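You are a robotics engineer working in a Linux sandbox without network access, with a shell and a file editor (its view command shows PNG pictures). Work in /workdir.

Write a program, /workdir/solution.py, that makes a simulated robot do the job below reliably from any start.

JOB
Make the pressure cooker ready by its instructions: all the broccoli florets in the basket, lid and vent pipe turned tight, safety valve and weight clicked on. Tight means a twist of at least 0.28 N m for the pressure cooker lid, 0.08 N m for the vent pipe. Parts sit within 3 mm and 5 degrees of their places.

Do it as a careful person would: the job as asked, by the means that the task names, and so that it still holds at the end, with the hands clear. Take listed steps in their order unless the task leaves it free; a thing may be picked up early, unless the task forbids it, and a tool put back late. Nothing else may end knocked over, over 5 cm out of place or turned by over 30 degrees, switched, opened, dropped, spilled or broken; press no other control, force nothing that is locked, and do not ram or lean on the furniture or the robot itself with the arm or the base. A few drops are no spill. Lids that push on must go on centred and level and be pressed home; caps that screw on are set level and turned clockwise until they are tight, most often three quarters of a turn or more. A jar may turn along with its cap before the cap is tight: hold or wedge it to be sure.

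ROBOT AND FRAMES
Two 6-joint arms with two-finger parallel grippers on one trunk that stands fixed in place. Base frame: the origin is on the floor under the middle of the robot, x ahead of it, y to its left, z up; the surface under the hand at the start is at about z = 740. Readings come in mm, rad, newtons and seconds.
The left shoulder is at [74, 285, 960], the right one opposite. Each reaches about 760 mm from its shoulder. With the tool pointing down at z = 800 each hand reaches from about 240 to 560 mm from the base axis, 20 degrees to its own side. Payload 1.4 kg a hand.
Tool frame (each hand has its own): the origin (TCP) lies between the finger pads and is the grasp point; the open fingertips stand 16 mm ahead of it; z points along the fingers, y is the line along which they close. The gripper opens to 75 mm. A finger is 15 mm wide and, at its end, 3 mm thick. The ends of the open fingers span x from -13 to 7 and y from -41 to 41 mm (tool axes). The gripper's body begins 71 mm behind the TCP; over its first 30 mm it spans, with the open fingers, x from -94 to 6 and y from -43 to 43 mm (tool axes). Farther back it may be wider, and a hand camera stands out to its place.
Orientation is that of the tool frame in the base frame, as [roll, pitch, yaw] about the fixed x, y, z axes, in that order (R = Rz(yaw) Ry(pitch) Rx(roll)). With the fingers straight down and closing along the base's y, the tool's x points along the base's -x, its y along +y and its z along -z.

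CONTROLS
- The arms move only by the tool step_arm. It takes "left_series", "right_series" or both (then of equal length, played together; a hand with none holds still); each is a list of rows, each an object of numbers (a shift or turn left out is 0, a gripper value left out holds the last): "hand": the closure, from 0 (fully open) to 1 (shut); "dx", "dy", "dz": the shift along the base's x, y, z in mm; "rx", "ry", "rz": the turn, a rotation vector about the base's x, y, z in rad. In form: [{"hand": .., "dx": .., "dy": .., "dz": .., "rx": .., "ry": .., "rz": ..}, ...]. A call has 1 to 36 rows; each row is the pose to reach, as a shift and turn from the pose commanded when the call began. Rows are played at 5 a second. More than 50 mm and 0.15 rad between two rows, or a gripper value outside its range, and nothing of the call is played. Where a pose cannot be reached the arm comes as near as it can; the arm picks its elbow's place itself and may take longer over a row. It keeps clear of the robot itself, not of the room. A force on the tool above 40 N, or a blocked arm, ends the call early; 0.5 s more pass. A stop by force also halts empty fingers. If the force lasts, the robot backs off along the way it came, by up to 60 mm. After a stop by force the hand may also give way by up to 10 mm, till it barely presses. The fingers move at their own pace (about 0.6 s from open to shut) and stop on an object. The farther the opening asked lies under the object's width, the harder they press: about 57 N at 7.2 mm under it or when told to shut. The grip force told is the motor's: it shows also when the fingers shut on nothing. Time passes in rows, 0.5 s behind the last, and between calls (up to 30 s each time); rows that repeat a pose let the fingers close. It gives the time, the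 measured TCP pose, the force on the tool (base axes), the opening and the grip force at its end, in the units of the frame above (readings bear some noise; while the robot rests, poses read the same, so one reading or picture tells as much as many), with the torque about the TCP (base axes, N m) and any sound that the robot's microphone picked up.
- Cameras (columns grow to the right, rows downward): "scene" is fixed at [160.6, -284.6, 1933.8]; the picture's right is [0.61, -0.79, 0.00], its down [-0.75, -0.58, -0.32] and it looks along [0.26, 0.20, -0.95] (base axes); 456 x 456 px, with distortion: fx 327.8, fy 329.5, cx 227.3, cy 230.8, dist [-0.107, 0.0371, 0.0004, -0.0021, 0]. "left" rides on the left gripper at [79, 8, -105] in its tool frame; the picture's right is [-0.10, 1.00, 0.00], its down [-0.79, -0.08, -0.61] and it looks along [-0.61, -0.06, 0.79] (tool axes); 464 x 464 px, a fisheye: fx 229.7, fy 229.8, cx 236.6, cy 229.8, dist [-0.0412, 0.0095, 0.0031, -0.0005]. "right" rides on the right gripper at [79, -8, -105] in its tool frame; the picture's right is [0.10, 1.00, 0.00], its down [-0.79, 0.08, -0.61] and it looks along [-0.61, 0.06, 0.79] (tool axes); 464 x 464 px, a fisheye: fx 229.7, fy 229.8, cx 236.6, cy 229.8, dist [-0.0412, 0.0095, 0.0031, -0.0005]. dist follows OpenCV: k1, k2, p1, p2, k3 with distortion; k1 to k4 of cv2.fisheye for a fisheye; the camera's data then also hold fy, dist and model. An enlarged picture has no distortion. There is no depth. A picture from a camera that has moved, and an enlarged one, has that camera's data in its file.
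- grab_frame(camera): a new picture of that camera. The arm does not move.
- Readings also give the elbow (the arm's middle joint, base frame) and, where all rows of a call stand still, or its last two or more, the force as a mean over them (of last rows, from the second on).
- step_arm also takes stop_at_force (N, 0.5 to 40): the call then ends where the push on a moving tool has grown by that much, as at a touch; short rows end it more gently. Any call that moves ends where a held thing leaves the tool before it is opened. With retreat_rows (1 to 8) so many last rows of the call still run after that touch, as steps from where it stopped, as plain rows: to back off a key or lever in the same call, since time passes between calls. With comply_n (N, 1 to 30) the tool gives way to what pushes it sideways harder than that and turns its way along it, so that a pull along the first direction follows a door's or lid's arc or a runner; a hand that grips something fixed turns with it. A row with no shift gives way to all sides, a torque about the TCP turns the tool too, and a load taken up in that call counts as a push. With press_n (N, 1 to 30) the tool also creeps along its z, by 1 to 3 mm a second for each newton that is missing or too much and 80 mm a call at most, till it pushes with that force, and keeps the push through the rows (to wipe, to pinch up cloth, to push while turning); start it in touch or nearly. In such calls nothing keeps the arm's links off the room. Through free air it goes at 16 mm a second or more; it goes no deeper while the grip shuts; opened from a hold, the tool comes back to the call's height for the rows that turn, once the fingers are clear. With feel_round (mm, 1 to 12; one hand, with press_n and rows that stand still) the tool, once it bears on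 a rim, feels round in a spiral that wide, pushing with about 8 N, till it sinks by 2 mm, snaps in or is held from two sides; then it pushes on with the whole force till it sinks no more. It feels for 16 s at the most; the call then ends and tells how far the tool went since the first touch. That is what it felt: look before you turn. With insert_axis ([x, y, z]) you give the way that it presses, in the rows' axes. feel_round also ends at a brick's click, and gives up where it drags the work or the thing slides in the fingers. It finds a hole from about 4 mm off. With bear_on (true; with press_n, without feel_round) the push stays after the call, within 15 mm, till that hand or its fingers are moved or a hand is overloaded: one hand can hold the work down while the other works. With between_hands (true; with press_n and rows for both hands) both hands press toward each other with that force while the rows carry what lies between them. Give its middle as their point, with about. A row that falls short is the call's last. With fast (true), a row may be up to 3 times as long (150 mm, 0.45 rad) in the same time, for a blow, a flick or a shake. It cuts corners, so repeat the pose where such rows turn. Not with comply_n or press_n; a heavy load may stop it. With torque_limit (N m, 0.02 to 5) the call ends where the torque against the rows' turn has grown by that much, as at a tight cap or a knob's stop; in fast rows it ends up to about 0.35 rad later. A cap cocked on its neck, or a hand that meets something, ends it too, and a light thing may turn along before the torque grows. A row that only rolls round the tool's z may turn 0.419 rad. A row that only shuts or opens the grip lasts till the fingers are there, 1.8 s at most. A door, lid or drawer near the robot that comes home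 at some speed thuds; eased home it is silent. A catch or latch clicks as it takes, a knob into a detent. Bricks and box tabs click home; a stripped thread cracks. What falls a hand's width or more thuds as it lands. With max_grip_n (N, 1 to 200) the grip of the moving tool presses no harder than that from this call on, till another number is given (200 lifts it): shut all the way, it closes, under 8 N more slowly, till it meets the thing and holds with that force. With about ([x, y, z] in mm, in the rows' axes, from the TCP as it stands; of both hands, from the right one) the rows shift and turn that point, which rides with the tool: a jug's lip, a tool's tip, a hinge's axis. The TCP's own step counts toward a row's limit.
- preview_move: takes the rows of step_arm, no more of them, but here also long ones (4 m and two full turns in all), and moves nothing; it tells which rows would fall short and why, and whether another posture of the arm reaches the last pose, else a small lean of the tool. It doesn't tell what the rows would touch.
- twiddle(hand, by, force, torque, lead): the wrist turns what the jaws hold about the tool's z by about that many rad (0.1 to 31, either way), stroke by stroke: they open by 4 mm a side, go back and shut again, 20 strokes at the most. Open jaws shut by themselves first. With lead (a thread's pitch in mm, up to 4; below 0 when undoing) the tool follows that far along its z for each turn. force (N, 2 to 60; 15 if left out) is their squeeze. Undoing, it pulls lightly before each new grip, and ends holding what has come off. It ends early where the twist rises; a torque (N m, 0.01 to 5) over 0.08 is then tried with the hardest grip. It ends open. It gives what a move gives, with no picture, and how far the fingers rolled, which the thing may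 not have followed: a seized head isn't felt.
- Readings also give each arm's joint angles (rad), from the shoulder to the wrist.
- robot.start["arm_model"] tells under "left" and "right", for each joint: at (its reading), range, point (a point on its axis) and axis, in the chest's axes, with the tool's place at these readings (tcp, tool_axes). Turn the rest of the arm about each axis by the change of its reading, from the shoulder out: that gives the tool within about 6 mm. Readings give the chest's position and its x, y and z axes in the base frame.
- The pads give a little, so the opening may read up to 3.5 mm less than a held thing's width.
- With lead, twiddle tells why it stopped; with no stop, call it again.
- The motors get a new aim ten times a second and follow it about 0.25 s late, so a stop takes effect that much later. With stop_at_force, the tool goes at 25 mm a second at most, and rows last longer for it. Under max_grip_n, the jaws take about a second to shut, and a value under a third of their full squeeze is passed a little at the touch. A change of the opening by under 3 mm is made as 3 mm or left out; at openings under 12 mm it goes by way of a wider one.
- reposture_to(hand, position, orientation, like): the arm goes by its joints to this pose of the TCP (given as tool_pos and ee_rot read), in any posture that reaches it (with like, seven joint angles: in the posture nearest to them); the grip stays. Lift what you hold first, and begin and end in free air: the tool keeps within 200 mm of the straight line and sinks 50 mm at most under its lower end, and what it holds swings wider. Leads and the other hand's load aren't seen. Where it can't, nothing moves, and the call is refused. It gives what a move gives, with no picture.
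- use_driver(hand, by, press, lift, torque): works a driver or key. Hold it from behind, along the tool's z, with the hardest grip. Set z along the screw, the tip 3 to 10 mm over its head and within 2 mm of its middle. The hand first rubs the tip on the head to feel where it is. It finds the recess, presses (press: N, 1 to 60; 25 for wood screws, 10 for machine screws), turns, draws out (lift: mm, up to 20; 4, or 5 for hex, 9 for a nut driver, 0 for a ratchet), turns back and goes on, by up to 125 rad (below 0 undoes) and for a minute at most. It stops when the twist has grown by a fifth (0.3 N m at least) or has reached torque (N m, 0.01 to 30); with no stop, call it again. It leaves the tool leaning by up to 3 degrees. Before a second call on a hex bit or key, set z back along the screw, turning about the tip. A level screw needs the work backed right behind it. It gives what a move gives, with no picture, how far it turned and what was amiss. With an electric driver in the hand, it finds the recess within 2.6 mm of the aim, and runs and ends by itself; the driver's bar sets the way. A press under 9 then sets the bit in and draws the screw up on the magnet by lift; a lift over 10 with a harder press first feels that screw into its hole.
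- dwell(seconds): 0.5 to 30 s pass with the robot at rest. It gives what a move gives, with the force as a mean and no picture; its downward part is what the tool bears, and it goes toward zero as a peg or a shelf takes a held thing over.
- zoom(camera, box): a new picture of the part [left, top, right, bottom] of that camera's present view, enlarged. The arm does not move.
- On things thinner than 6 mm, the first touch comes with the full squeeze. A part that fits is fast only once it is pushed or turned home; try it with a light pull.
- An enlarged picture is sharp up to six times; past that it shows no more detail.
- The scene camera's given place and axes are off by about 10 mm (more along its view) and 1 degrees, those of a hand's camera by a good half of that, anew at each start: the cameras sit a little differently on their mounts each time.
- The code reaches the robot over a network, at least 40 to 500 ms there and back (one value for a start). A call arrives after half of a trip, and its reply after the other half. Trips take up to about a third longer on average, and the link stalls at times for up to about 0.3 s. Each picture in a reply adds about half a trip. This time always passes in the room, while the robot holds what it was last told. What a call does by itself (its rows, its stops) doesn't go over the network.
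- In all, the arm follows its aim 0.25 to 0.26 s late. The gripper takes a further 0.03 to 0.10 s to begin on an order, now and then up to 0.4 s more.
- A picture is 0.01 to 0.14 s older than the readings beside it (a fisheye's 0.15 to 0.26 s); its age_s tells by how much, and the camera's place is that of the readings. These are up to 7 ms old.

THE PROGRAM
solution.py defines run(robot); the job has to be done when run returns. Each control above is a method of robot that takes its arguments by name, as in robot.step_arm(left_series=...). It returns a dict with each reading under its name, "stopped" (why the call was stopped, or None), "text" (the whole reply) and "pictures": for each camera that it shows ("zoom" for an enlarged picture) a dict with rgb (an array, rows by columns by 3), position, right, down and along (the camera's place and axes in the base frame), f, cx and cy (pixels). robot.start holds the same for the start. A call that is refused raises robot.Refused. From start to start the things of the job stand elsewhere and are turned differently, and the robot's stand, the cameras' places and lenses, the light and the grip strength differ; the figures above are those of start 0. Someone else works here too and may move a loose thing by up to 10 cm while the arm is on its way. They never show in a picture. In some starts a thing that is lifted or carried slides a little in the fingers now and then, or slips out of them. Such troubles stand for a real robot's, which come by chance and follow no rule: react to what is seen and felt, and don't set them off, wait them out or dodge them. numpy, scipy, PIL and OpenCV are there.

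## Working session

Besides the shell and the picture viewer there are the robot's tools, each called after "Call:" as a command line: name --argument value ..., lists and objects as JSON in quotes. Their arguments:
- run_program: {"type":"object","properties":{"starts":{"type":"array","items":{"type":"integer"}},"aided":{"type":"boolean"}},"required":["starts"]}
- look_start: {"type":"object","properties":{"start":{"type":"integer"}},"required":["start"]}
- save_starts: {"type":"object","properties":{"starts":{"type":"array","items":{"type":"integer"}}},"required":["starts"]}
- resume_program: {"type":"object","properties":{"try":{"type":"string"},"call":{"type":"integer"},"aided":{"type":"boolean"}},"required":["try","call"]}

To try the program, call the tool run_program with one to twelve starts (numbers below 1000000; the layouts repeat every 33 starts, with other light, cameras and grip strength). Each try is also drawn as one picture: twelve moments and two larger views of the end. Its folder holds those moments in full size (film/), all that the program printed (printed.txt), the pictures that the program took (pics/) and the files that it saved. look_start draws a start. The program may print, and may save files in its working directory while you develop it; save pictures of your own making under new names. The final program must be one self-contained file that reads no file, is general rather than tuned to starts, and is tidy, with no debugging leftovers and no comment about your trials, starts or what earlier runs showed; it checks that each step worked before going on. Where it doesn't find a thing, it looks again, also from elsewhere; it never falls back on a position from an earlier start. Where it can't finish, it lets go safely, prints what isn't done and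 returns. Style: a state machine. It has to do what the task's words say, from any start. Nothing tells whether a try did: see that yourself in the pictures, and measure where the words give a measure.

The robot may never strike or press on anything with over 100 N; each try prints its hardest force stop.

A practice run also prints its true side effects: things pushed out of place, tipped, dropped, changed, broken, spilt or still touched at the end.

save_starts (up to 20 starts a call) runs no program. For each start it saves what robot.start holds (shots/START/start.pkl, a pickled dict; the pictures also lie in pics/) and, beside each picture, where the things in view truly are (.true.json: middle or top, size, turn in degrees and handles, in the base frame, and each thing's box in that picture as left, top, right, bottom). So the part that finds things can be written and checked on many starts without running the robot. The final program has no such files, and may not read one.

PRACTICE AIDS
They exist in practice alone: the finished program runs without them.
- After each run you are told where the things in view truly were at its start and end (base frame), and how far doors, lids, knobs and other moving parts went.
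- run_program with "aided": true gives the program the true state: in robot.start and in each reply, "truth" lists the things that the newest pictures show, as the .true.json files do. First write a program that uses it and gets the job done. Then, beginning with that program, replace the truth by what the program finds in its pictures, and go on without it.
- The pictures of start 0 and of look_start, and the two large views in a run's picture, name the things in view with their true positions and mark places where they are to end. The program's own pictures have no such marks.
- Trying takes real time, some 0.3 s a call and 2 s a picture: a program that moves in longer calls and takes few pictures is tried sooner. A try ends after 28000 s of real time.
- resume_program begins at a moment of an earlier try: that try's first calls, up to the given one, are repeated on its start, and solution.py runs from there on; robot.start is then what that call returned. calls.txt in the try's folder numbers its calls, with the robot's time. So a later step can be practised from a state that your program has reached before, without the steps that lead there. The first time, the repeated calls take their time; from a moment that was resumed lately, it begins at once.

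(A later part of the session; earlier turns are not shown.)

```bash
cd /workdir; sed -n 250,421p dev/src/45_things.py; cat dev/pm.py; ls runs/048_start110/pics | grep png | sed -n 20,75p | tr '\n' ' '
```

```text
    def find_turn(self, views, frame):
        """By the socket's dark hole or the red valve in it, and by the brass pipe on the stud."""
        marks = ((SOCKET, 34.5, 2.5, 8.5), (SOCKET, 46, 4, 17), (STUD, 36, 5, 16))
        inside = np.vstack([circle(radius, height, 12, centre) for centre, height, radius, _ in marks])
        outside = np.vstack([circle(radius, height, 12, centre) for centre, height, _, radius in marks])
        colours = np.repeat([(0.45, 0.35, 0), (-1.2, 1.7, -0.5), (0, -1.5, 1.5)], 12, 0)
        return turn_by_contrast(views, frame, rad(np.arange(0, 360, 1.0)), inside, outside, colours)


class FarLid(Lid):
    """The lid where it can only be dragged: the hand lies low and the fingertips pinch knob, socket or stud."""
    width, opening, release, speed = (4.0, 49.0), 70.0, 70.0, 30.0
    symmetry = [0.0]
    edges = staticmethod(far_lid_edges)

    def grips(self):
        return ([(grip([0, 0, 50], depth, lean, yaw), depth / 4, np.inf)
                 for lean in (50, 55, 59, 63, 67) for depth in (6, 11, 15) for yaw in range(0, 360, 10)]
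                + [(grip([boss[0], 0, 33], 14, lean, facing + yaw), 8 + abs(yaw) / 10, np.inf)
                   for boss, facing in ((SOCKET, 0), (STUD, 180))
                   for lean in (52, 57, 60) for yaw in range(-40, 41, 10)])


class FarthestLid(FarLid):
    """The lid beyond even that reach. The hand lies on its side and nips the knob, clear of socket and stud."""
    width, opening, release, speed = (16.0, 33.0), 36.0, 38.0, 20.0

    def grips(self):
        grips = []
        for lean, side, yaw, half in itertools.product((70, 75), (-1, 1), range(30, 126, 5), (0, 180)):
            axes = tool_axes(rad(90 * side), rad(lean), 0.0)
            tool = pose([-16.5, 0, 30.5] + axes @ [0, np.sign(axes[2, 1]) * self.opening / 2, -FINGERTIP], axes)
            drawback = 25 + (75 - lean) / 2 + max(abs(yaw - 78) - 35, 0) / 4
            grips.append((spun(np.eye(4), [rad(half - side * yaw)])[0] @ tool, drawback, np.inf))
        return grips


class Floret(Thing):
    """It lies on its side, with the origin under its head and x pointing away from its stem."""
    name, radius, top, pivot, small = "floret", 30.0, 41.0, 21.0, True
    width, opening, release, squeeze = (24.0, 58.0), 68.0, 58.0, 12.0
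    symmetry = [0.0]
    area = (500, 3200)

    @staticmethod
    def coloured(tint):
        return (tint[..., 0] < -0.36) & (tint[..., 1] > 0.1)

    def posts(self):
        return [(0, 0, SOLID, 14, 41), (0, 12, SOLID, 12, 35), (0, -12, SOLID, 12, 35), (-26, 0, SOLID, 11, 28)]

    def measure(self, view, spread):
        """A side view tells little about the floret's distance and heading: if it has not moved, it keeps them."""
        trust, frames = np.array([1, 1, 4 if self.fitted else 100]), []
        middle = np.r_[self.place[:2], self.level + self.pivot]
        for _, pixels in blobs(view, self, middle[2]):
            light = view.sharp[pixels[:, 1].astype(int), pixels[:, 0].astype(int), 1]
            stem = light > np.mean(np.percentile(light, [30, 95]))
            ray = view.rays(pixels[~stem].mean(0))
            head = view.eye + ray * (trust * ray @ (middle - view.eye)) / (trust * ray @ ray)
            at_rest = self.fitted and flat_distance(head, middle) < 14
            ahead = self.frame[:3, 0] if at_rest else head - view.on_level(pixels[stem].mean(0), head[2])
            if norm(head - middle) < 2 * spread + 10:
                frames.append(pose([*head[:2], self.level], turn(heading(ahead) * UP)))
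        return min(frames, key=lambda frame: flat_distance(frame[:3, 3], middle), default=None)

    def grips(self):
        yaws = (0, 20, -20, 40, -40, 65, -65, 90, -90, 120, -120, 155, -155, 180)
        return [(grip([-9 * np.sin(rad(yaw)) ** 2, 0, 20], 7, lean, yaw),
                 14 * abs(np.sin(rad(yaw))) ** 1.5 + 0.4 * max(lean - 30, 0), np.inf if lean > 40 else 0.0)
                for lean in (0, 12, -12, 25, -25, 40, 50) for yaw in yaws]


class Fitting(Thing):
    """A small part that goes onto the lid upright. It may be found lying, at one of a few tilts, the steadiest last."""
    small, twists, tilts = True, [0.0], [np.pi / 2]
    leans = (0, 15, -15, 30, 42, 48, 54, 60, -36, -42, -48, -54, -60, 75, -75, 90, -90, 105, -105, 120, -120)

    @property
    def bottom(self):
        return apply(self.frame, self.body)[:, 2].min()

    def obstacles(self):
        if not is_lying(self.frame):
            return super().obstacles()
        middle = apply(self.frame, self.top / 2 * UP)
        return np.array([[*middle[:2], SOLID, np.hypot(self.radius, self.top / 2), self.level + 2 * self.radius]])

    def unfitness(self, lean):
        return np.inf if lean else 0.0

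    def stances(self, frame):
        if not is_lying(frame):
            return super().stances(frame)
        return spun(frame, np.arctan2(frame[2, 1], frame[2, 0]) + rad([0, 15, -15, 180, 165, 195]))

    def lying(self, spot, yaw, tilt):
        """Its frame when it lies with its middle over the spot."""
        axes = turn(yaw * UP) @ turn([0, tilt, 0]) @ turn(rad(30) * UP)
        return pose(spot - self.top / 2 * toward(yaw) - (self.body @ axes[2]).min() * UP, axes)

    def rests(self, spot):
        yaws = rad(np.arange(0, 360, 45)) if is_lying(self.frame) else []
        return [spot] + [self.lying(spot[:3, 3], yaw, self.tilts[-1]) for yaw in yaws]

    def measure(self, view, spread):
        """Tried in each way that it may rest on a level surface, and then as if it leant on something."""
        spot = np.r_[apply(self.frame, self.top / 2 * UP)[:2], (self.level + self.bottom) / 2]
        guesses = list(spun(raised(self.plumb, spot[2] - self.bottom), self.twists))
        yaws = [heading(self.frame[:, 2])] if is_lying(self.frame) else []
        if not self.fitted:
            patches = [place for place, _ in blobs(view, self, self.level + self.radius)]
            spot = np.r_[min(patches, key=lambda one: flat_distance(one, spot), default=spot)[:2], self.level]
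            guesses, yaws, spread = list(spun(pose(spot), self.twists)), rad(np.arange(0, 360, 30)), 7
        guesses += [self.lying(spot, yaw, tilt) for yaw in yaws for tilt in self.tilts]
        found = max((fit(view, self.edges, guess, leeway(spread, 3 + spread / 10, 0.025, 0.2), spread, self.pivot)
                     for guess in guesses), key=lambda one: one.score)
        leaning = fit(view, self.edges, found.frame, leeway(3, 3, 0.2, 0.2), 3, self.pivot)
        found = leaning if leaning.score > found.score + 0.08 else found
        if found.score > self.least_score and found.seen > 0.3:
            return found.frame


class Valve(Fitting):
    name, radius, top, pivot = "safety valve", 9.0, 20.0, 14.0
    body = np.vstack([VALVE_STEM, VALVE_CAP])
    width, opening, release = (14.0, 20.5), 38.0, 30.0
    area, swinging = (170, 700), 0.005
    depth, least_depth = 4.5, 0.8
    edges, seated_edges = staticmethod(valve_edges), staticmethod(seated_valve_edges)

    @staticmethod
    def coloured(tint):
        return tint[..., 0] > 0.42

    def grip(self, lean):
        return grip([0, 0, 14], 11.5 + abs(lean) / 50, lean)


class Weight(Fitting):
    name, radius, top, pivot = "weight", 15.0, 33.0, 22.0
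    body = np.vstack([WEIGHT_BODY, WEIGHT_CAP, WEIGHT_KNOB])
    width, opening, release = (26.0, 32.5), 50.0, 42.0
    area, depth, least_depth = (330, 1500), 13.0, 6.5
    edges = staticmethod(weight_edges)

    @staticmethod
    def coloured(tint):
        warmth = tint[..., 0] + tint[..., 1]
        return (warmth < -0.15) & (warmth + 0.4 * tint[..., 2] < -0.42) & (tint[..., 2] < -0.25) & (tint[..., 0] > -0.4)

    def grip(self, lean):
        return grip([0, 0, 13], 8, lean)


class Pipe(Fitting):
    name, radius, top, pivot = "vent pipe", 10.0, 32.0, 12.0
    body, tilts, rocking = np.vstack([PIPE_NUT, PIPE_TUBE]), rad([90, 101.5]), rad(13)
    width, opening, release = (5.0, 21.5), 32.0, 26.0
    area, twists, least_score = (130, 800), rad([0, 20, -20]), 0.33
    depth, least_depth = 5.3, 2.6
    edges = staticmethod(pipe_edges)

    @staticmethod
    def coloured(tint):
        return (tint[..., 1] > 0.31) & (np.abs(tint[..., 0]) < 0.25)

    def grip(self, lean):
        """By the tube from its end, and by the nut from the side."""
        if abs(lean) > 60:
            return grip([0, 0, 6], 11.5, lean)
        return grip([0, 0, 24], max(8 + abs(lean) / 20, 11 - abs(lean) / 10), lean)
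# pm.py RUN from to [filter] [size] : montage of a run's own pictures -> tmp/a.png
import sys,glob,os,cv2,numpy as np
run,a,b=sys.argv[1],int(sys.argv[2]),int(sys.argv[3]); flt=sys.argv[4] if len(sys.argv)>4 else ''; S=int(sys.argv[5]) if len(sys.argv)>5 else 260
fs=[f for f in sorted(glob.glob('/workdir/runs/%s/pics/*.png'%run)) if a<=int(os.path.basename(f).split('_')[0])<=b and flt in os.path.basename(f)]
ims=[]
for f in fs[:30]:
    im=cv2.resize(cv2.imread(f),(S,S),interpolation=cv2.INTER_AREA); cv2.putText(im,os.path.basename(f)[:-4],(3,14),0,0.45,(0,255,255),1); ims.append(im)
n=max(1,1300//S)
while len(ims)%n: ims.append(np.zeros((S,S,3),np.uint8))
cv2.imwrite('/workdir/tmp/a.png',np.vstack([np.hstack(ims[i:i+n]) for i in range(0,len(ims),n)])); print(len(fs))
034_right.png 035_zoom.png 037_right.png 038_zoom.png 042_zoom.png 045_left.png 048_zoom.png 052_left.png 057_zoom.png 062_left.png 066_zoom.png 070_left.png 073_zoom.png 076_left.png 079_zoom.png 082_left.png 086_left.png 097_left.png 100_zoom.png 102_left.png 107_left.png 118_left.png 120_zoom.png 123_left.png 126_zoom.png 129_left.png 132_zoom.png 135_left.png 138_zoom.png 141_left.png 144_zoom.png 147_left.png 150_zoom.png 152_left.png 156_zoom.png 158_left.png 162_zoom.png 164_left.png 167_zoom.png 170_left.png 173_zoom.png 175_left.png 179_zoom.png 181_left.png 184_zoom.png 187_left.png 190_zoom.png 192_left.png 196_zoom.png 198_left.png 201_zoom.png 204_left.png 207_zoom.png 209_left.png 212_zoom.png 215_left.png 
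```

View /workdir/runs/048_start110/film.png

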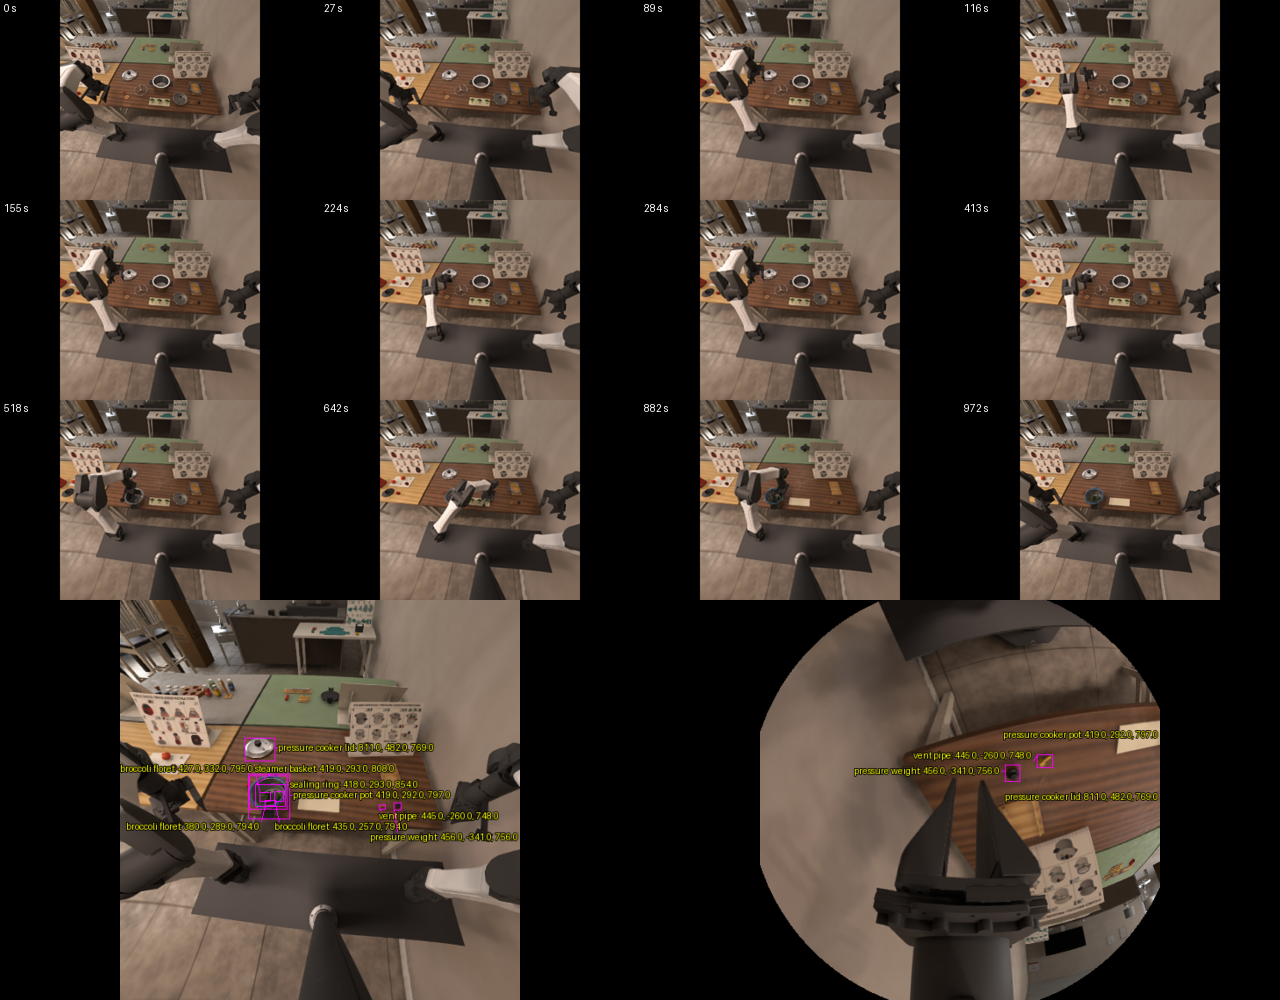

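```bash
cd /workdir; python3 dev/pm.py 048_start110 42 140 "" 216; sed -n 42,125p runs/048_start110/calls.txt | tr '\n' ';' | cut -c1-2200
```

```text
25
42 83.9 s step_arm;43 84.0 s grab_frame;44 85.5 s step_arm;45 88.6 s step_arm;46 89.8 s step_arm;47 89.9 s zoom;48 94.4 s step_arm;49 95.6 s step_arm;50 96.8 s step_arm;51 96.9 s grab_frame;52 98.4 s step_arm;53 101.2 s step_arm;54 101.3 s zoom;55 105.7 s step_arm;56 106.9 s step_arm;57 107.0 s grab_frame;58 108.7 s step_arm;59 111.5 s step_arm;60 111.6 s zoom;61 116.0 s step_arm;62 116.1 s grab_frame;63 117.7 s step_arm;64 120.5 s step_arm;65 120.6 s zoom;66 127.2 s step_arm;67 127.3 s grab_frame;68 131.2 s step_arm;69 132.4 s step_arm;70 133.6 s step_arm;71 133.8 s grab_frame;72 137.3 s step_arm;73 138.7 s step_arm;74 140.1 s step_arm;75 141.5 s step_arm;76 143.9 s step_arm;77 145.3 s step_arm;78 147.3 s step_arm;79 149.5 s step_arm;80 149.6 s grab_frame;81 154.8 s step_arm;82 154.8 s zoom;83 161.3 s step_arm;84 161.4 s grab_frame;85 165.7 s step_arm;86 166.9 s step_arm;87 168.1 s step_arm;88 168.2 s grab_frame;89 171.9 s step_arm;90 173.3 s step_arm;91 174.7 s step_arm;92 176.1 s step_arm;93 178.4 s step_arm;94 180.0 s step_arm;95 182.2 s step_arm;96 184.4 s step_arm;97 184.5 s grab_frame;98 189.7 s step_arm;99 189.8 s zoom;100 196.6 s step_arm;101 196.7 s grab_frame;102 198.2 s step_arm;103 203.7 s step_arm;104 203.7 s zoom;105 210.7 s step_arm;106 210.7 s grab_frame;107 212.2 s step_arm;108 217.7 s step_arm;109 217.7 s zoom;110 224.5 s step_arm;111 224.6 s grab_frame;112 226.1 s step_arm;113 231.5 s step_arm;114 231.6 s zoom;115 238.1 s step_arm;116 238.2 s grab_frame;117 239.7 s step_arm;118 244.7 s step_arm;119 244.8 s zoom;120 251.2 s step_arm;121 251.3 s grab_frame;122 252.8 s step_arm;123 257.8 s step_arm;124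 257.9 s zoom;125 264.2 s step_arm;
```

View /workdir/tmp/a.png

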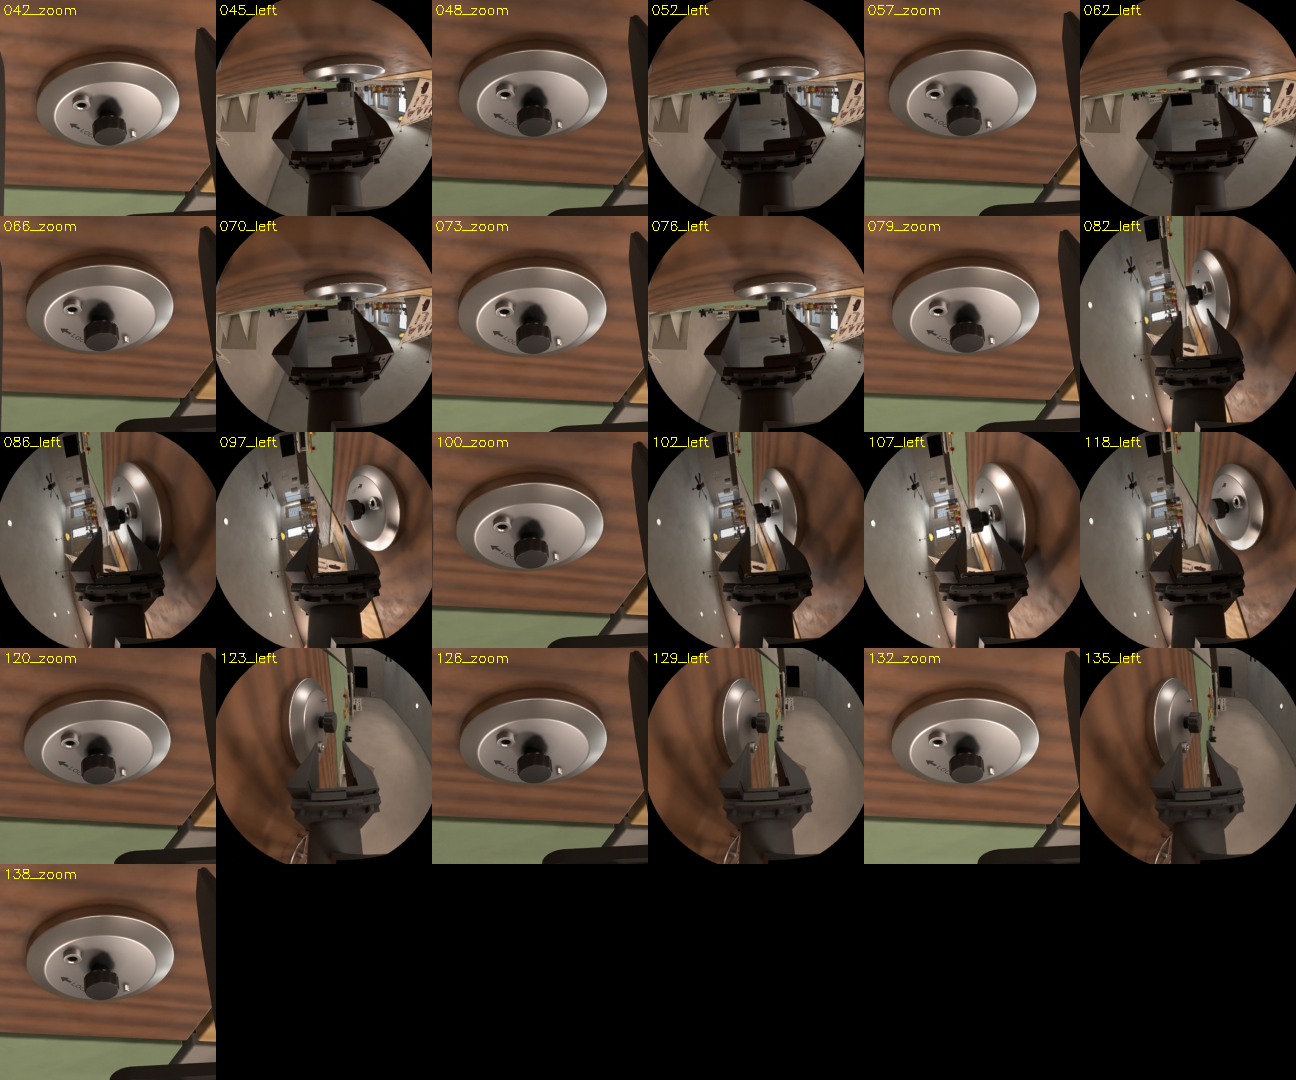

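```bash
cd /workdir; cat dev/mk.sh; cat dev/lg.sh; sed -n 1,200p dev/dbg.py; dev/mk.sh clear_way
```

```text
#!/bin/bash
# mk.sh [stop_state|-] [resume pickle] : development build
cd /workdir; { [ -n "$1" ] && [ "$1" != - ] && echo "STOP_AT[0]='$1'"; [ -n "$2" ] && echo "RESUME[0]='$(realpath $2)'"; true; } > tmp/opt.py
dev/build.sh dev/dbg.py tmp/opt.py $3
#!/bin/bash
# lg.sh RUN 'from-regex' [n] : debug log from there, one line per fit and picture
awk -v p="$2" '$0 ~ p {f=1} f' /workdir/runs/$1/debug.txt | awk '!($1 ~ /^#/ && s[$1]==$2){print} {s[$1]=$2}' | sed 's/  */ /g; s/; the commanded.*//' | cut -c1-${W:-170} | head -${3:-40}


# ---- development only
import io, os, pickle, time
np.set_printoptions(precision=1, suppress=True, linewidth=200)
LOG, TAG, TRUTH, CALLS = [], [''], {}, [0]
VERBOSE = 1
import builtins
_out = open('debug.txt', 'w')
def print(*a):
    builtins.print(*a, file=_out, flush=True)
    if a and isinstance(a[0], str) and a[0].startswith(('Not done', 'Done', '**', 'Trouble')): builtins.print(*a)
_call, _fit, _view = Arm.call, fit, Arm.view
def _logged_call(self, control, **arguments):
    reply = _call(self, control, **arguments)
    CALLS[0] += 1
    if reply.get('stopped'): print('   !! stopped', self.side, reply['stopped'])
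    odd = [l for l in reply.get('text', '').split('\n') if l.strip() and not l.startswith(('stops so far', 'left_', 'right_', 'chest', 't:', 'taken', 'left joints', 'right joints', 'truth', 'head pan', 'stopped in')) and control not in ('zoom', 'grab_frame')]
    if odd: print('   ~~', odd)
    if 'pictures' in reply and len(reply['pictures']):
        p = dict(list(reply['pictures'].values())[0])
        p['rgb'] = cv2.imencode('.png', p['rgb'])[1]
        LOG.append(dict(tag=TAG[0], side=self.side, pic=p, tool=self.reading, mount=self.mount.copy(), errors=self.errors.copy(), opening=self.opening, t=reply.get('t'),
                        q=self.readings.get(self.side + '_joint angles'), truth=reply.get('truth'), fits=[], call=CALLS[0], tint=self.table_tint))
    return reply
Arm.call = _logged_call
def _logged_view(self, box=None):
    view = _view(self, box); view.index = len(LOG) - 1
    return view
Arm.view = _logged_view
def true_near(view, frame, name):
    ts = [t for t in LOG[view.index]['truth'] or [] if name.replace('_', ' ').split()[-1] == t['name'].split()[-1]]
    return min(ts, key=lambda t: norm(np.array(t['centre']) - frame[:3, 3]), default=None)
def fit(view, model, guess, information, search=0.0, height=0.0):
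    f = _fit(view, model, guess, information, search, height)
    if TAG[0] != 'look_around' and hasattr(view, 'index') and view.index < len(LOG):
        rows = model(apply(inverse(f.frame), view.eye)); u = view.project(apply(f.frame, rows[:, :3]))
        name = getattr(model, '__name__', '?').replace('_edges', '')
        LOG[view.index]['fits'].append(dict(name=name, pixels=u[view.shows(u)], score=f.score, frame=f.frame, guess=guess))
        if VERBOSE and (f.score > .45 or len(LOG[view.index]['fits']) < 2):
            t = true_near(view, f.frame, name)
            extra = ''
            if t:
                c = apply(f.frame, [0, 0, t['size'][2] / 2]); extra = 'true %s y%.0f t%.0f err %s' % (t['centre'], t['yaw'], t['tilt'], c - t['centre'])
            print('   #%d %s s%.2f v%.2f at %s tilt %s d %s %s' % (view.index, name, f.score, f.seen, f.place, np.degrees(f.frame[:2, 2]), f.place - guess[:3, 3], extra))
    return f
def save_log():
    pickle.dump(LOG, open('log.pkl', 'wb'))
class _P(pickle.Pickler):
    def persistent_id(self, o):
        if o is self.robot: return 'robot'
        if isinstance(o, type) and globals().get(o.__name__) is o and o.__module__ == __name__: return o.__name__
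class _U(pickle.Unpickler):
    def persistent_load(self, k): return self.robot if k == 'robot' else globals()[k]
def dump(robot, job, state):
    with open('state_%03d_%s.pkl' % (CALLS[0], state), 'wb') as f:
        p = _P(f); p.robot = robot; p.dump((job, state, CALLS[0]))
def resume(robot, path):
    u = _U(open(path, 'rb')); u.robot = robot
    job, state, CALLS[0] = u.load()
    print('   resume gap', gap(job.left.reading, pose(robot.start['left_tool_pos'], job.left.reading[:3, :3]))[0])
    job.left.readings.update({k: v for k, v in robot.start.items() if k.startswith(('left_', 'right_'))})
    state = RESUME[1] or state
    return job, state
def _wrap_state(name):
    method = getattr(Job, name)
    def state(self):
        TAG[0] = name; dump(self.left.robot, self, name)
        print('==', name, 'call', CALLS[0], 'cpu %.0f' % time.process_time())
        if name == STOP_AT[0]: raise SystemExit
        return method(self)
    setattr(Job, name, state)
STOP_AT = [None]
for _n in [n for n, v in list(vars(Job).items()) if callable(v) and v.__code__.co_argcount == 1 and any(('"%s"' % n) in l for l in open('/workdir/dev/src/80_job.py'))]: _wrap_state(_n)
_plan_move = plan_move
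def plan_move(thing, *a, **k):
    m = _plan_move(thing, *a, **k)
    if m is None: print('   plan', thing.name, None); return m
    print('   plan %s: %s cost %.1f lean %.0f roll %.0f spot %s' % (thing.name, m.arm.side, m.cost, np.degrees(np.arccos(-m.tool[2, 2])), np.degrees(m.arm.reach.posture(m.tool)[5]), m.spot and (m.spot[0][:3, 3], 'lying' * int(is_lying(m.spot[0])))))
    return m
_shut = Arm.shut
def _logged_shut(self, squeeze):
    a = self.tool; _shut(self, squeeze)
    print('   shut %.1f force %.1f moved %s F %s' % (self.opening, self.readings[self.side + '_gripper_force'], self.tool[:3, 3] - a[:3, 3], self.force))
Arm.shut = _logged_shut
_run = run
RESUME = [None, None]
def run(robot):
    try:
        if RESUME[0]:
            job, state = resume(robot, RESUME[0])
            if 'carry_out' in globals(): carry_out(job, state)
            else:
                while state != 'stop': state = getattr(job, state)()
        else: _run(robot)
    except SystemExit: pass
    except Exception:
        import traceback; print(' ', traceback.format_exc()); print('**', traceback.format_exc()[-300:])
    finally: save_log()

_fm = Floret.measure
def _floret_measure(self, view, spread):
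    f = _fm(self, view, spread)
    t = f is not None and true_near(view, f, 'floret')
    print('   #%d floret' % view.index, None if f is None else (f[:3, 3], round(np.degrees(heading(f[:, 0])))), t and (t['centre'], t['yaw'] + 90, t['tilt'], apply(inverse(f), t['centre'])))
    if f is not None: LOG[view.index]['fits'].append(dict(name='floret', pixels=view.project(apply(f, [(x, 0, 21) for x in range(-38, 13, 2)] + [(0, y, 21) for y in range(-23, 24, 2)])), score=1, frame=f))
    return f
Floret.measure = _floret_measure


def say(arm,tag):
    print('  ',tag,'z %.1f'%arm.tool[2,3],arm.tool[:2,3],'F',arm.force,'T',np.array(arm.readings[arm.side+'_wrist_torque'])*1000,'roll %.0f'%np.degrees(arm.reach.posture(arm.tool)[5]),'open %.1f'%arm.opening)
def truth(arm,*names):
    arm.view(); print('   truth',[(t['name'].split()[-1],t['centre'],t['yaw'],t['tilt']) for t in LOG[-1]['truth'] or [] if t['name'].split()[-1] in names])
MOST_TROUBLES = 4
_call2 = Arm.call
def _capped(self, control, **a):
    if CALLS[0] > CAP[0]: print('** call cap'); raise SystemExit
    return _call2(self, control, **a)
CAP = [1000]
Arm.call = _capped
```

Call:
run_program --starts '[110,143,176]' --aided true

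```text
start 110: the program ran to its end; ended at 104 s after 52 calls; force stops 0; side effects: none; picture: runs/049_start110/film.png
truly, at the start (base frame, mm): pressure cooker pot middle [620.0, 60.0, 797.0], turned -90.0 degrees; steamer trivet middle [554.0, 275.0, 752.0], turned -93.0 degrees; steamer basket middle [474.0, -146.0, 777.0], turned -90.0 degrees; broccoli floret middle [430.0, 135.0, 768.0], turned -90.0 degrees; broccoli floret middle [430.0, 60.0, 769.0], turned -90.0 degrees; broccoli floret middle [430.0, -15.0, 768.0], turned -90.0 degrees; sealing ring middle [653.0, -333.0, 759.0], turned -84.0 degrees; pressure cooker lid middle [790.0, 476.0, 769.0], turned 52.0 degrees; safety valve middle [513.0, 461.0, 750.0], turned 28.0 degrees; vent pipe middle [445.0, -260.0, 748.0], turned 116.0 degrees; pressure weight middle [456.0, -341.0, 756.0], turned -167.0 degrees; valve holder middle [460.0, 410.0, 744.0], turned -90.0 degrees
truly, at the end (base frame, mm): pressure cooker pot middle [620.0, 60.0, 797.0], turned -90.0 degrees; steamer trivet middle [554.0, 275.0, 752.0], turned -93.0 degrees; steamer basket middle [474.0, -146.0, 777.0], turned -90.0 degrees; broccoli floret middle [430.0, 135.0, 768.0], turned -90.0 degrees; broccoli floret middle [430.0, 60.0, 769.0], turned -90.0 degrees; broccoli floret middle [430.0, -15.0, 768.0], turned -90.0 degrees; sealing ring middle [653.0, -333.0, 759.0], turned -84.0 degrees; pressure cooker lid middle [657.0, 423.0, 769.0], turned 47.0 degrees; safety valve middle [513.0, 461.0, 750.0], turned 28.0 degrees; vent pipe middle [445.0, -260.0, 748.0], turned 116.0 degrees; pressure weight middle [456.0, -341.0, 756.0], turned -167.0 degrees; valve holder middle [460.0,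 410.0, 744.0], turned -90.0 degrees; cream prep board middle [435.0, 60.0, 744.0], turned -90.0 degrees

start 143: the program ran to its end; ended at 410 s after 175 calls; force stops 0; side effects: none; picture: runs/049_start143/film.png
truly, at the start (base frame, mm): pressure cooker pot middle [620.0, 60.0, 797.0], turned -90.0 degrees; steamer trivet middle [554.0, 275.0, 752.0], turned -93.0 degrees; steamer basket middle [474.0, -146.0, 777.0], turned -90.0 degrees; broccoli floret middle [430.0, 135.0, 768.0], turned -90.0 degrees; broccoli floret middle [430.0, 60.0, 769.0], turned -90.0 degrees; broccoli floret middle [430.0, -15.0, 768.0], turned -90.0 degrees; sealing ring middle [653.0, -333.0, 759.0], turned -84.0 degrees; pressure cooker lid middle [790.0, 476.0, 769.0], turned 52.0 degrees; safety valve middle [513.0, 461.0, 750.0], turned 28.0 degrees; vent pipe middle [445.0, -260.0, 748.0], turned 116.0 degrees; pressure weight middle [456.0, -341.0, 756.0], turned -167.0 degrees; valve holder middle [460.0, 410.0, 744.0], turned -90.0 degrees
truly, at the end (base frame, mm): pressure cooker pot middle [620.0, 60.0, 797.0], turned -90.0 degrees; steamer trivet middle [554.0, 275.0, 752.0], turned -93.0 degrees; steamer basket middle [474.0, -146.0, 777.0], turned -90.0 degrees; broccoli floret middle [430.0, 135.0, 768.0], turned -90.0 degrees; broccoli floret middle [430.0, 60.0, 769.0], turned -90.0 degrees; broccoli floret middle [430.0, -15.0, 768.0], turned -90.0 degrees; sealing ring middle [653.0, -333.0, 759.0], turned -84.0 degrees; pressure cooker lid middle [801.0, 479.0, 769.0], turned 52.0 degrees; safety valve middle [513.0, 461.0, 750.0], turned 28.0 degrees; vent pipe middle [445.0, -260.0, 748.0], turned 116.0 degrees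; pressure weight middle [456.0, -341.0, 756.0], turned -167.0 degrees; valve holder middle [460.0, 410.0, 744.0], turned -90.0 degrees
Trouble: the lid does not come within reach.
Trouble: the lid does not come within reach.
Trouble: the lid does not come within reach.
Trouble: the lid does not come within reach.
Not done: trivet in the pot, basket on the trivet, florets in the basket, sealing ring on the pot, lid on the pot, lid turned tight, vent pipe turned tight, safety valve clicked on, weight clicked on

start 176: the program ran to its end; ended at 177 s after 90 calls; force stops 0; side effects: none; picture: runs/049_start176/film.png
truly, at the start (base frame, mm): pressure cooker pot middle [620.0, 60.0, 797.0], turned -90.0 degrees; steamer trivet middle [554.0, 275.0, 752.0], turned -93.0 degrees; steamer basket middle [474.0, -146.0, 777.0], turned -90.0 degrees; broccoli floret middle [430.0, 135.0, 768.0], turned -90.0 degrees; broccoli floret middle [430.0, 60.0, 769.0], turned -90.0 degrees; broccoli floret middle [430.0, -15.0, 768.0], turned -90.0 degrees; sealing ring middle [653.0, -333.0, 759.0], turned -84.0 degrees; pressure cooker lid middle [790.0, 476.0, 769.0], turned 52.0 degrees; safety valve middle [513.0, 461.0, 750.0], turned 28.0 degrees; vent pipe middle [445.0, -260.0, 748.0], turned 116.0 degrees; pressure weight middle [456.0, -341.0, 756.0], turned -167.0 degrees; valve holder middle [460.0, 410.0, 744.0], turned -90.0 degrees
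truly, at the end (base frame, mm): pressure cooker pot middle [620.0, 60.0, 797.0], turned -90.0 degrees; steamer trivet middle [554.0, 275.0, 752.0], turned -93.0 degrees; steamer basket middle [474.0, -146.0, 777.0], turned -90.0 degrees; broccoli floret middle [430.0, 135.0, 768.0], turned -90.0 degrees; broccoli floret middle [430.0, 60.0, 769.0], turned -90.0 degrees; broccoli floret middle [430.0, -15.0, 768.0], turned -90.0 degrees; sealing ring middle [653.0, -333.0, 759.0], turned -84.0 degrees; pressure cooker lid middle [682.0, 424.0, 769.0], turned 61.0 degrees; safety valve middle [513.0, 461.0, 750.0], turned 28.0 degrees; vent pipe middle [445.0, -260.0, 748.0], turned 116.0 degrees; pressure weight middle [456.0, -341.0, 756.0], turned -167.0 degrees; valve holder middle [460.0, 410.0, 744.0], turned -90.0 degrees; cream prep board middle [435.0, 60.0, 744.0], turned -90.0 degrees
Trouble: the lid does not come within reach.
```

```bash
cd /workdir; for s in 110 176; do echo; dev/lg.sh 049_start$s '== draw_lid' 42; done; dev/lg.sh 049_start143 '== draw_lid' 40
```

```text
== draw_lid call 32 cpu 20
 #20 lid s0.65 v1.00 at [805.5 467.7 737.7] tilt [0.1 0.5] d [13.3 5.8 -2.3] true [790.0, 476.0, 769.0] y52 t0 err [15.5 -8.1 -2.3]
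 far lid [805.5 467.7 740. ] 48.999229455330024
 pull FarLid 34.608099465442535 1.1875736712063372 0.7892644584155732 [-123.6 -51.7 -0. ] [60. -1.3 -0.8] [-61.7 7.8 40. ]
 pull FarthestLid 38.33033344314183 13.93383387484539 16.98752758824196 [-111.6 -46.6 -0. ] [75. 3.8 91. ] [-23.6 13.6 52. ]
 #21 far_lid s0.45 v0.96 at [807.6 475.2 739.6] tilt [ 0.3 -0.5] d [ 2.1 7.4 -0.4] true [790.0, 476.0, 769.0] y52 t0 err [17.7 -1. -0.4]
 #22 far_lid s0.41 v0.88 at [806.5 478.7 743.1] tilt [0.2 0.2] d [-1.1 4. 3.2] true [790.0, 476.0, 769.0] y52 t0 err [16.6 2.8 3.1]
 shut 22.0 force 54.9 moved [-0.2 0.8 0.1] F [ 1.7 -0.3 3.8]
 #23 far_lid s0.63 v1.00 at [675.6 422.8 738.6] tilt [ 0. -0.5] d [-2.6 -2.3 1.2] true [657.0, 423.0, 769.0] y47 t0 err [18.6 -0.5 -1.4]
== clear_way call 52 cpu 22

== draw_lid call 32 cpu 20
 #20 lid s0.62 v1.00 at [803.2 466.3 736.1] tilt [0.4 0.6] d [15.9 5.2 -3.9] true [790.0, 476.0, 769.0] y52 t0 err [13.4 -9.4 -3.9]
 far lid [803.2 466.3 740. ] 48.99926155962753
 pull FarLid 32.26539514037907 3.868449425001927 -0.9546600896473443 [-105.4 -23.6 -0. ] [60. -1.2 -0.7] [-61.7 7.8 40. ]
 pull FarthestLid 37.06696706778152 16.432953258605608 16.986810117055484 [-111.7 -46.5 -0. ] [75. 3.8 91. ] [-23.6 13.6 52. ]
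 #21 far_lid s0.43 v0.97 at [810.5 474.8 737.7] tilt [ 0.6 -0.1] d [ 7.2 8.3 -2.3] true [790.0, 476.0, 769.0] y52 t0 err [20.8 -1.3 -2.3]
 #22 lid s0.61 v1.00 at [803.8 468.3 738.6] tilt [0.1 0.6] d [-7. -6.7 -1. ] true [790.0, 476.0, 769.0] y52 t0 err [13.9 -7.5 -1.4]
 far lid [803.8 468.3 740. ] 48.993242120591624
 pull FarLid 32.67579762735143 2.752772894635541 -0.7683183345674678 [-111.6 -46.8 -0. ] [60. -1.4 -0.8] [-61.7 7.8 40. ]
 pull FarthestLid 37.70484039805439 15.143280393749421 16.987321339947698 [-101.8 -65.4 -0. ] [75. 3.7 91. ] [-23.6 13.6 52. ]
 #23 far_lid s0.42 v0.98 at [809. 475.2 740.4] tilt [ 0.3 -0.2] d [5.2 6.8 0.4] true [790.0, 476.0, 769.0] y52 t0 err [19.2 -0.9 0.4]
 #24 lid s0.61 v1.00 at [803.8 467.8 738.4] tilt [0.1 0.5] d [-5.3 -7.1 -1.8] true [790.0, 476.0, 769.0] y52 t0 err [13.9 -7.9 -1.6]
 far lid [803.8 467.8 740. ] 49.0067818046366
 pull FarLid 35.80891706251505 2.7315377897908775 -0.9543858869548103 [-105.4 -23.8 -0. ] [60. -1.3 -0.8] [-61.7 7.8 40. ]
 pull FarthestLid 37.66560060456985 15.187357381279071 16.9873716269924 [-130.7 -29.5 -0. ] [75. 3.7 91. ] [-23.6 13.6 52. ]
 #25 far_lid s0.43 v0.97 at [811.9 474.7 739.1] tilt [ 0.4 -0. ] d [ 8.1 6.8 -0.9] true [790.0, 476.0, 769.0] y52 t0 err [22.1 -1.3 -0.9]
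 #26 lid s0.61 v1.00 at [803.1 468.6 737.3] tilt [0.2 0.6] d [-8.9 -6. -2.1] true [790.0, 476.0, 769.0] y52 t0 err [13.3 -7.1 -2.7]
 far lid [803.1 468.6 740. ] 48.998369919168475
 pull FarLid 35.259730519537136 3.1981292658932716 -0.1954276457699251 [-111.6 -46.9 -0. ] [60. -1.4 -0.8] [-61.7 7.8 40. ]
 pull FarthestLid 37.46956696845015 15.555172716320214 16.987209589482518 [-130.7 -29.6 -0. ] [75. 3.6 91. ] [-23.6 13.6 52. ]
 #27 far_lid s0.42 v0.97 at [811.1 475.9 739.4] tilt [ 0.6 -0.1] d [ 7.9 7.1 -0.6] true [790.0, 476.0, 769.0] y52 t0 err [21.4 -0.1 -0.7]
 #28 lid s0.61 v1.00 at [803.9 468. 738.5] tilt [0.1 0.5] d [-7.4 -7.7 -1. ] true [790.0, 476.0, 769.0] y52 t0 err [14. -7.7 -1.5]
 far lid [803.9 468. 740. ] 48.995226292248255
 pull FarLid 35.86189655945384 2.5110897052243786 -0.9696435857196377 [-111.6 -46.7 -0. ] [60. -1.4 -0.8] [-61.7 7.8 40. ]
 pull FarthestLid 37.80480353983498 14.94984269638502 16.987348034441993 [-101.8 -65.4 -0. ] [75. 3.7 91. ] [-23.6 13.6 52. ]
 #29 far_lid s0.43 v0.97 at [810.8 474.8 740.1] tilt [ 0.3 -0.1] d [6.8 6.6 0.1] true [790.0, 476.0, 769.0] y52 t0 err [20.9 -1.3 0.1]
 #30 lid s0.61 v1.00 at [804.6 468.1 739. ] tilt [0. 0.6] d [-6.2 -6.6 -1.1] true [790.0, 476.0, 769.0] y52 t0 err [14.6 -7.7 -1. ]
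 far lid [804.6 468.1 740. ] 48.99695070752014
 pull FarLid 39.4083416993453 1.7653566407607286 -0.9544115338565007 [-105.4 -23.8 -0. ] [60. -1.3 -0.8] [-61.7 7.8 40. ]
 pull FarthestLid 38.16323103293416 14.24857575361932 16.987319108540532 [-101.8 -65.4 -0. ] [75. 3.7 91. ] [-23.6 13.6 52. ]
 #31 far_lid s0.53 v0.89 at [807.9 478.8 741. ] tilt [ 0.5 -0.9] d [ 3.3 10.6 1. ] true [790.0, 476.0, 769.0] y52 t0 err [18.1 2.4 1. ]
 #32 far_lid s0.49 v0.87 at [808.2 479.1 741.9] tilt [ 0.4 -0.7] d [-0.1 0.8 1.1] true [790.0, 476.0, 769.0] y52 t0 err [18.5 2.7 1.9]
 shut 23.8 force 55.1 moved [-0.5 -0.5 -2.1] F [2.1 0.5 2.1]
 !! stopped left stopped in row 5 (left hand): the held thing left the tool
 #33 far_lid s0.58 v1.00 at [740.5 442. 739.3] tilt [ 0.5 -1.3] d [17. 17.7 2.5] true [722.0, 441.0, 769.0] y61 t0 err [18.8 0.4 -0.7]
Trouble: the lid does not come within reach.
== recover call 75 cpu 31
== draw_lid call 75 cpu 31
 #34 lid s0.61 v1.00 at [734.8 433.4 738.9] tilt [0.3 0.5] d [-5.8 -7.6 -0.6] true [722.0, 441.0, 769.0] y61 t0 err [12.9 -7.3 -1.1]
 far lid [734.8 433.4 740. ] 57.35411255399328
 pull FarLid 6.6151755435869255 26.113811568473523 16.40309430051991 [-36.8 -22.3 -0. ] [58.9 -4. -2.4] [-3.3 3.9 53.1]
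 pull FarthestLid 30.049640323713845 33.91931318334092 16.987199220108437 [-32.4 -28.3 -0. ] [75. -3.4 89.1] [-19.3 19.3 52. ]
== draw_lid call 32 cpu 20
 #20 lid s0.58 v1.00 at [802.6 466.9 737.3] tilt [0.5 0.7] d [11.3 5.2 -2.7] true [790.0, 476.0, 769.0] y52 t0 err [12.9 -8.7 -2.8]
 far lid [802.6 466.9 740. ] 48.99977409013487
 pull FarLid 31.913438811746754 4.581964318436235 -0.9548127440333722 [-105.4 -23.7 -0. ] [60. -1.3 -0.7] [-61.7 7.8 40. ]
 pull FarthestLid 36.68193002983947 17.167965507243423 16.986497502084035 [-111.6 -46.7 -0. ] [75. 3.8 91. ] [-23.6 13.6 52. ]
 #21 far_lid s0.40 v1.00 at [812.2 477.2 739.1] tilt [ 1. -0.1] d [ 9.5 10.1 -0.9] true [790.0, 476.0, 769.0] y52 t0 err [22.7 1.2 -0.9]
 #22 lid s0.56 v1.00 at [802.9 468.7 739.3] tilt [0.3 0.6] d [-9.7 -8.4 -0.6] true [790.0, 476.0, 769.0] y52 t0 err [13.1 -7. -0.7]
 far lid [802.9 468.7 740. ] 48.98633198980864
 pull FarLid 32.028957952092085 3.8118381181013774 -0.43512026333242204 [-111.5 -46.9 -0. ] [60. -1.4 -0.8] [-61.7 7.8 40. ]
 pull FarthestLid 37.11348453351738 16.28090994227847 16.987069490669 [-101.7 -65.5 -0. ] [75. 3.6 91. ] [-23.6 13.6 52. ]
 #23 far_lid s0.41 v1.00 at [815.7 473.5 739.5] tilt [0.6 0.6] d [12.7 4.7 -0.5] true [790.0, 476.0, 769.0] y52 t0 err [26. -2.1 -0.5]
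 #24 lid s0.57 v1.00 at [802.6 468.4 737.1] tilt [0.4 0.6] d [-13.5 -5.5 -2.6] true [790.0, 476.0, 769.0] y52 t0 err [12.8 -7.3 -2.9]
 far lid [802.6 468.4 740. ] 48.93803500645511
 pull FarLid 31.752719723448834 4.2283567951757846 -0.23418888795775672 [-111.6 -46.9 -0. ] [60. -1.5 -0.9] [-61.7 7.8 40. ]
 pull FarthestLid 36.92294444401862 16.662214560951156 16.986867126725315 [-111.6 -46.9 -0. ] [75. 3.5 91. ] [-23.6 13.6 52. ]
 #25 far_lid s0.40 v1.00 at [814.7 477.3 739.8] tilt [ 0.8 -0.1] d [12. 8.7 -0.2] true [790.0, 476.0, 769.0] y52 t0 err [25.1 1.2 -0.2]
 #26 far_lid s0.61 v1.00 at [808.8 475.7 743.5] tilt [ 0.1 -0.6] d [30.8 7.7 3.5] true [790.0, 476.0, 769.0] y52 t0 err [18.9 -0.6 3.5]
 #27 lid s0.58 v1.00 at [802.6 468. 738.5] tilt [0.4 0.6] d [-6.2 -7.5 -5. ] true [790.0, 476.0, 769.0] y52 t0 err [12.8 -7.7 -1.5]
 far lid [802.6 468. 740. ] 48.99468896297975
 pull FarLid 34.93454350794488 4.19435184298294 -0.7550195208768145 [-111.6 -46.8 -0. ] [60. -1.4 -0.8] [-61.7 7.8 40. ]
 pull FarthestLid 36.87673418530015 16.722577551465918 16.987022405123184 [-130.7 -29.6 -0. ] [75. 3.7 91. ] [-23.6 13.6 52. ]
 #28 far_lid s0.43 v1.00 at [815.2 473.8 739.5] tilt [0.8 0.5] d [12.4 5.7 -0.5] true [790.0, 476.0, 769.0] y52 t0 err [25.6 -1.9 -0.5]
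 #29 lid s0.58 v1.00 at [803.3 468. 739. ] tilt [0.2 0.5] d [-12.3 -6.1 -0.7] true [790.0, 476.0, 769.0] y52 t0 err [13.4 -7.7 -1. ]
 far lid [803.3 468. 740. ] 48.945101626478966
 pull FarLid 35.28358893213267 3.632870992081507 -0.9145583247876488 [-111.6 -46.8 -0. ] [60. -1.4 -0.8] [-61.7 7.8 40. ]
 pull FarthestLid 37.14875530631885 16.163135279923438 16.98726660277657 [-130.7 -29.6 -0. ] [75. 3.6 91. ] [-23.6 13.6 52. ]
 #30 far_lid s0.44 v0.99 at [816.7 472.8 739.6] tilt [0.7 0.5] d [13.4 4.7 -0.4] true [790.0, 476.0, 769.0] y52 t0 err [27.1 -2.9 -0.4]
 #31 lid s0.57 v1.00 at [804.2 468.1 740.9] tilt [0.1 0.5] d [-12.8 -4.9 1.2] true [790.0, 476.0, 769.0] y52 t0 err [14.3 -7.6 0.9]
 far lid [804.2 468.1 740. ] 48.901850006125734
 pull FarLid 36.5611998820527 0.644377879439844 0.7891146312539377 [-107.9 -5.2 -0. ] [59.6 9.1 5.3] [-62.9 6.1 40. ]
 pull FarthestLid 37.65940677474622 15.219618878370852 16.98737776107066 [-101.8 -65.4 -0. ] [75. 3.6 91. ] [-23.6 13.6 52. ]
 #32 far_lid s0.44 v1.00 at [813.8 476.9 739.8] tilt [0.8 0.4] d [ 9.5 8.6 -0.2] true [790.0, 476.0, 769.0] y52 t0 err [24.2 1.1 -0.2]
Trouble: the lid does not come within reach.
== recover call 67 cpu 32
== draw_lid call 67 cpu 32
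 #33 lid s0.57 v1.00 at [805.2 465.8 739.6] tilt [0.1 0.6] d [ -8.9 -11.1 -0.3] true [790.0, 476.0, 769.0] y52 t0 err [15.2 -9.9 -0.4]
 far lid [805.2 465.8 740. ] 48.87316581687416
 pull FarLid 36.20051176573183 2.1598231864230684 -0.9543914694434434 [-105.4 -23.5 -0. ] [60. -1.3 -0.8] [-61.7 7.8 40. ]
 pull FarthestLid 37.845154187054405 14.912697934877372 16.987360195475276 [-111.7 -46.4 -0. ] [75. 3.8 91. ] [-23.6 13.6 52. ]
 #34 far_lid s0.42 v1.00 at [815.4 472.4 740.2] tilt [0.6 0.5] d [10.3 6.5 0.2] true [790.0, 476.0, 769.0] y52 t0 err [25.8 -3.3 0.2]
```

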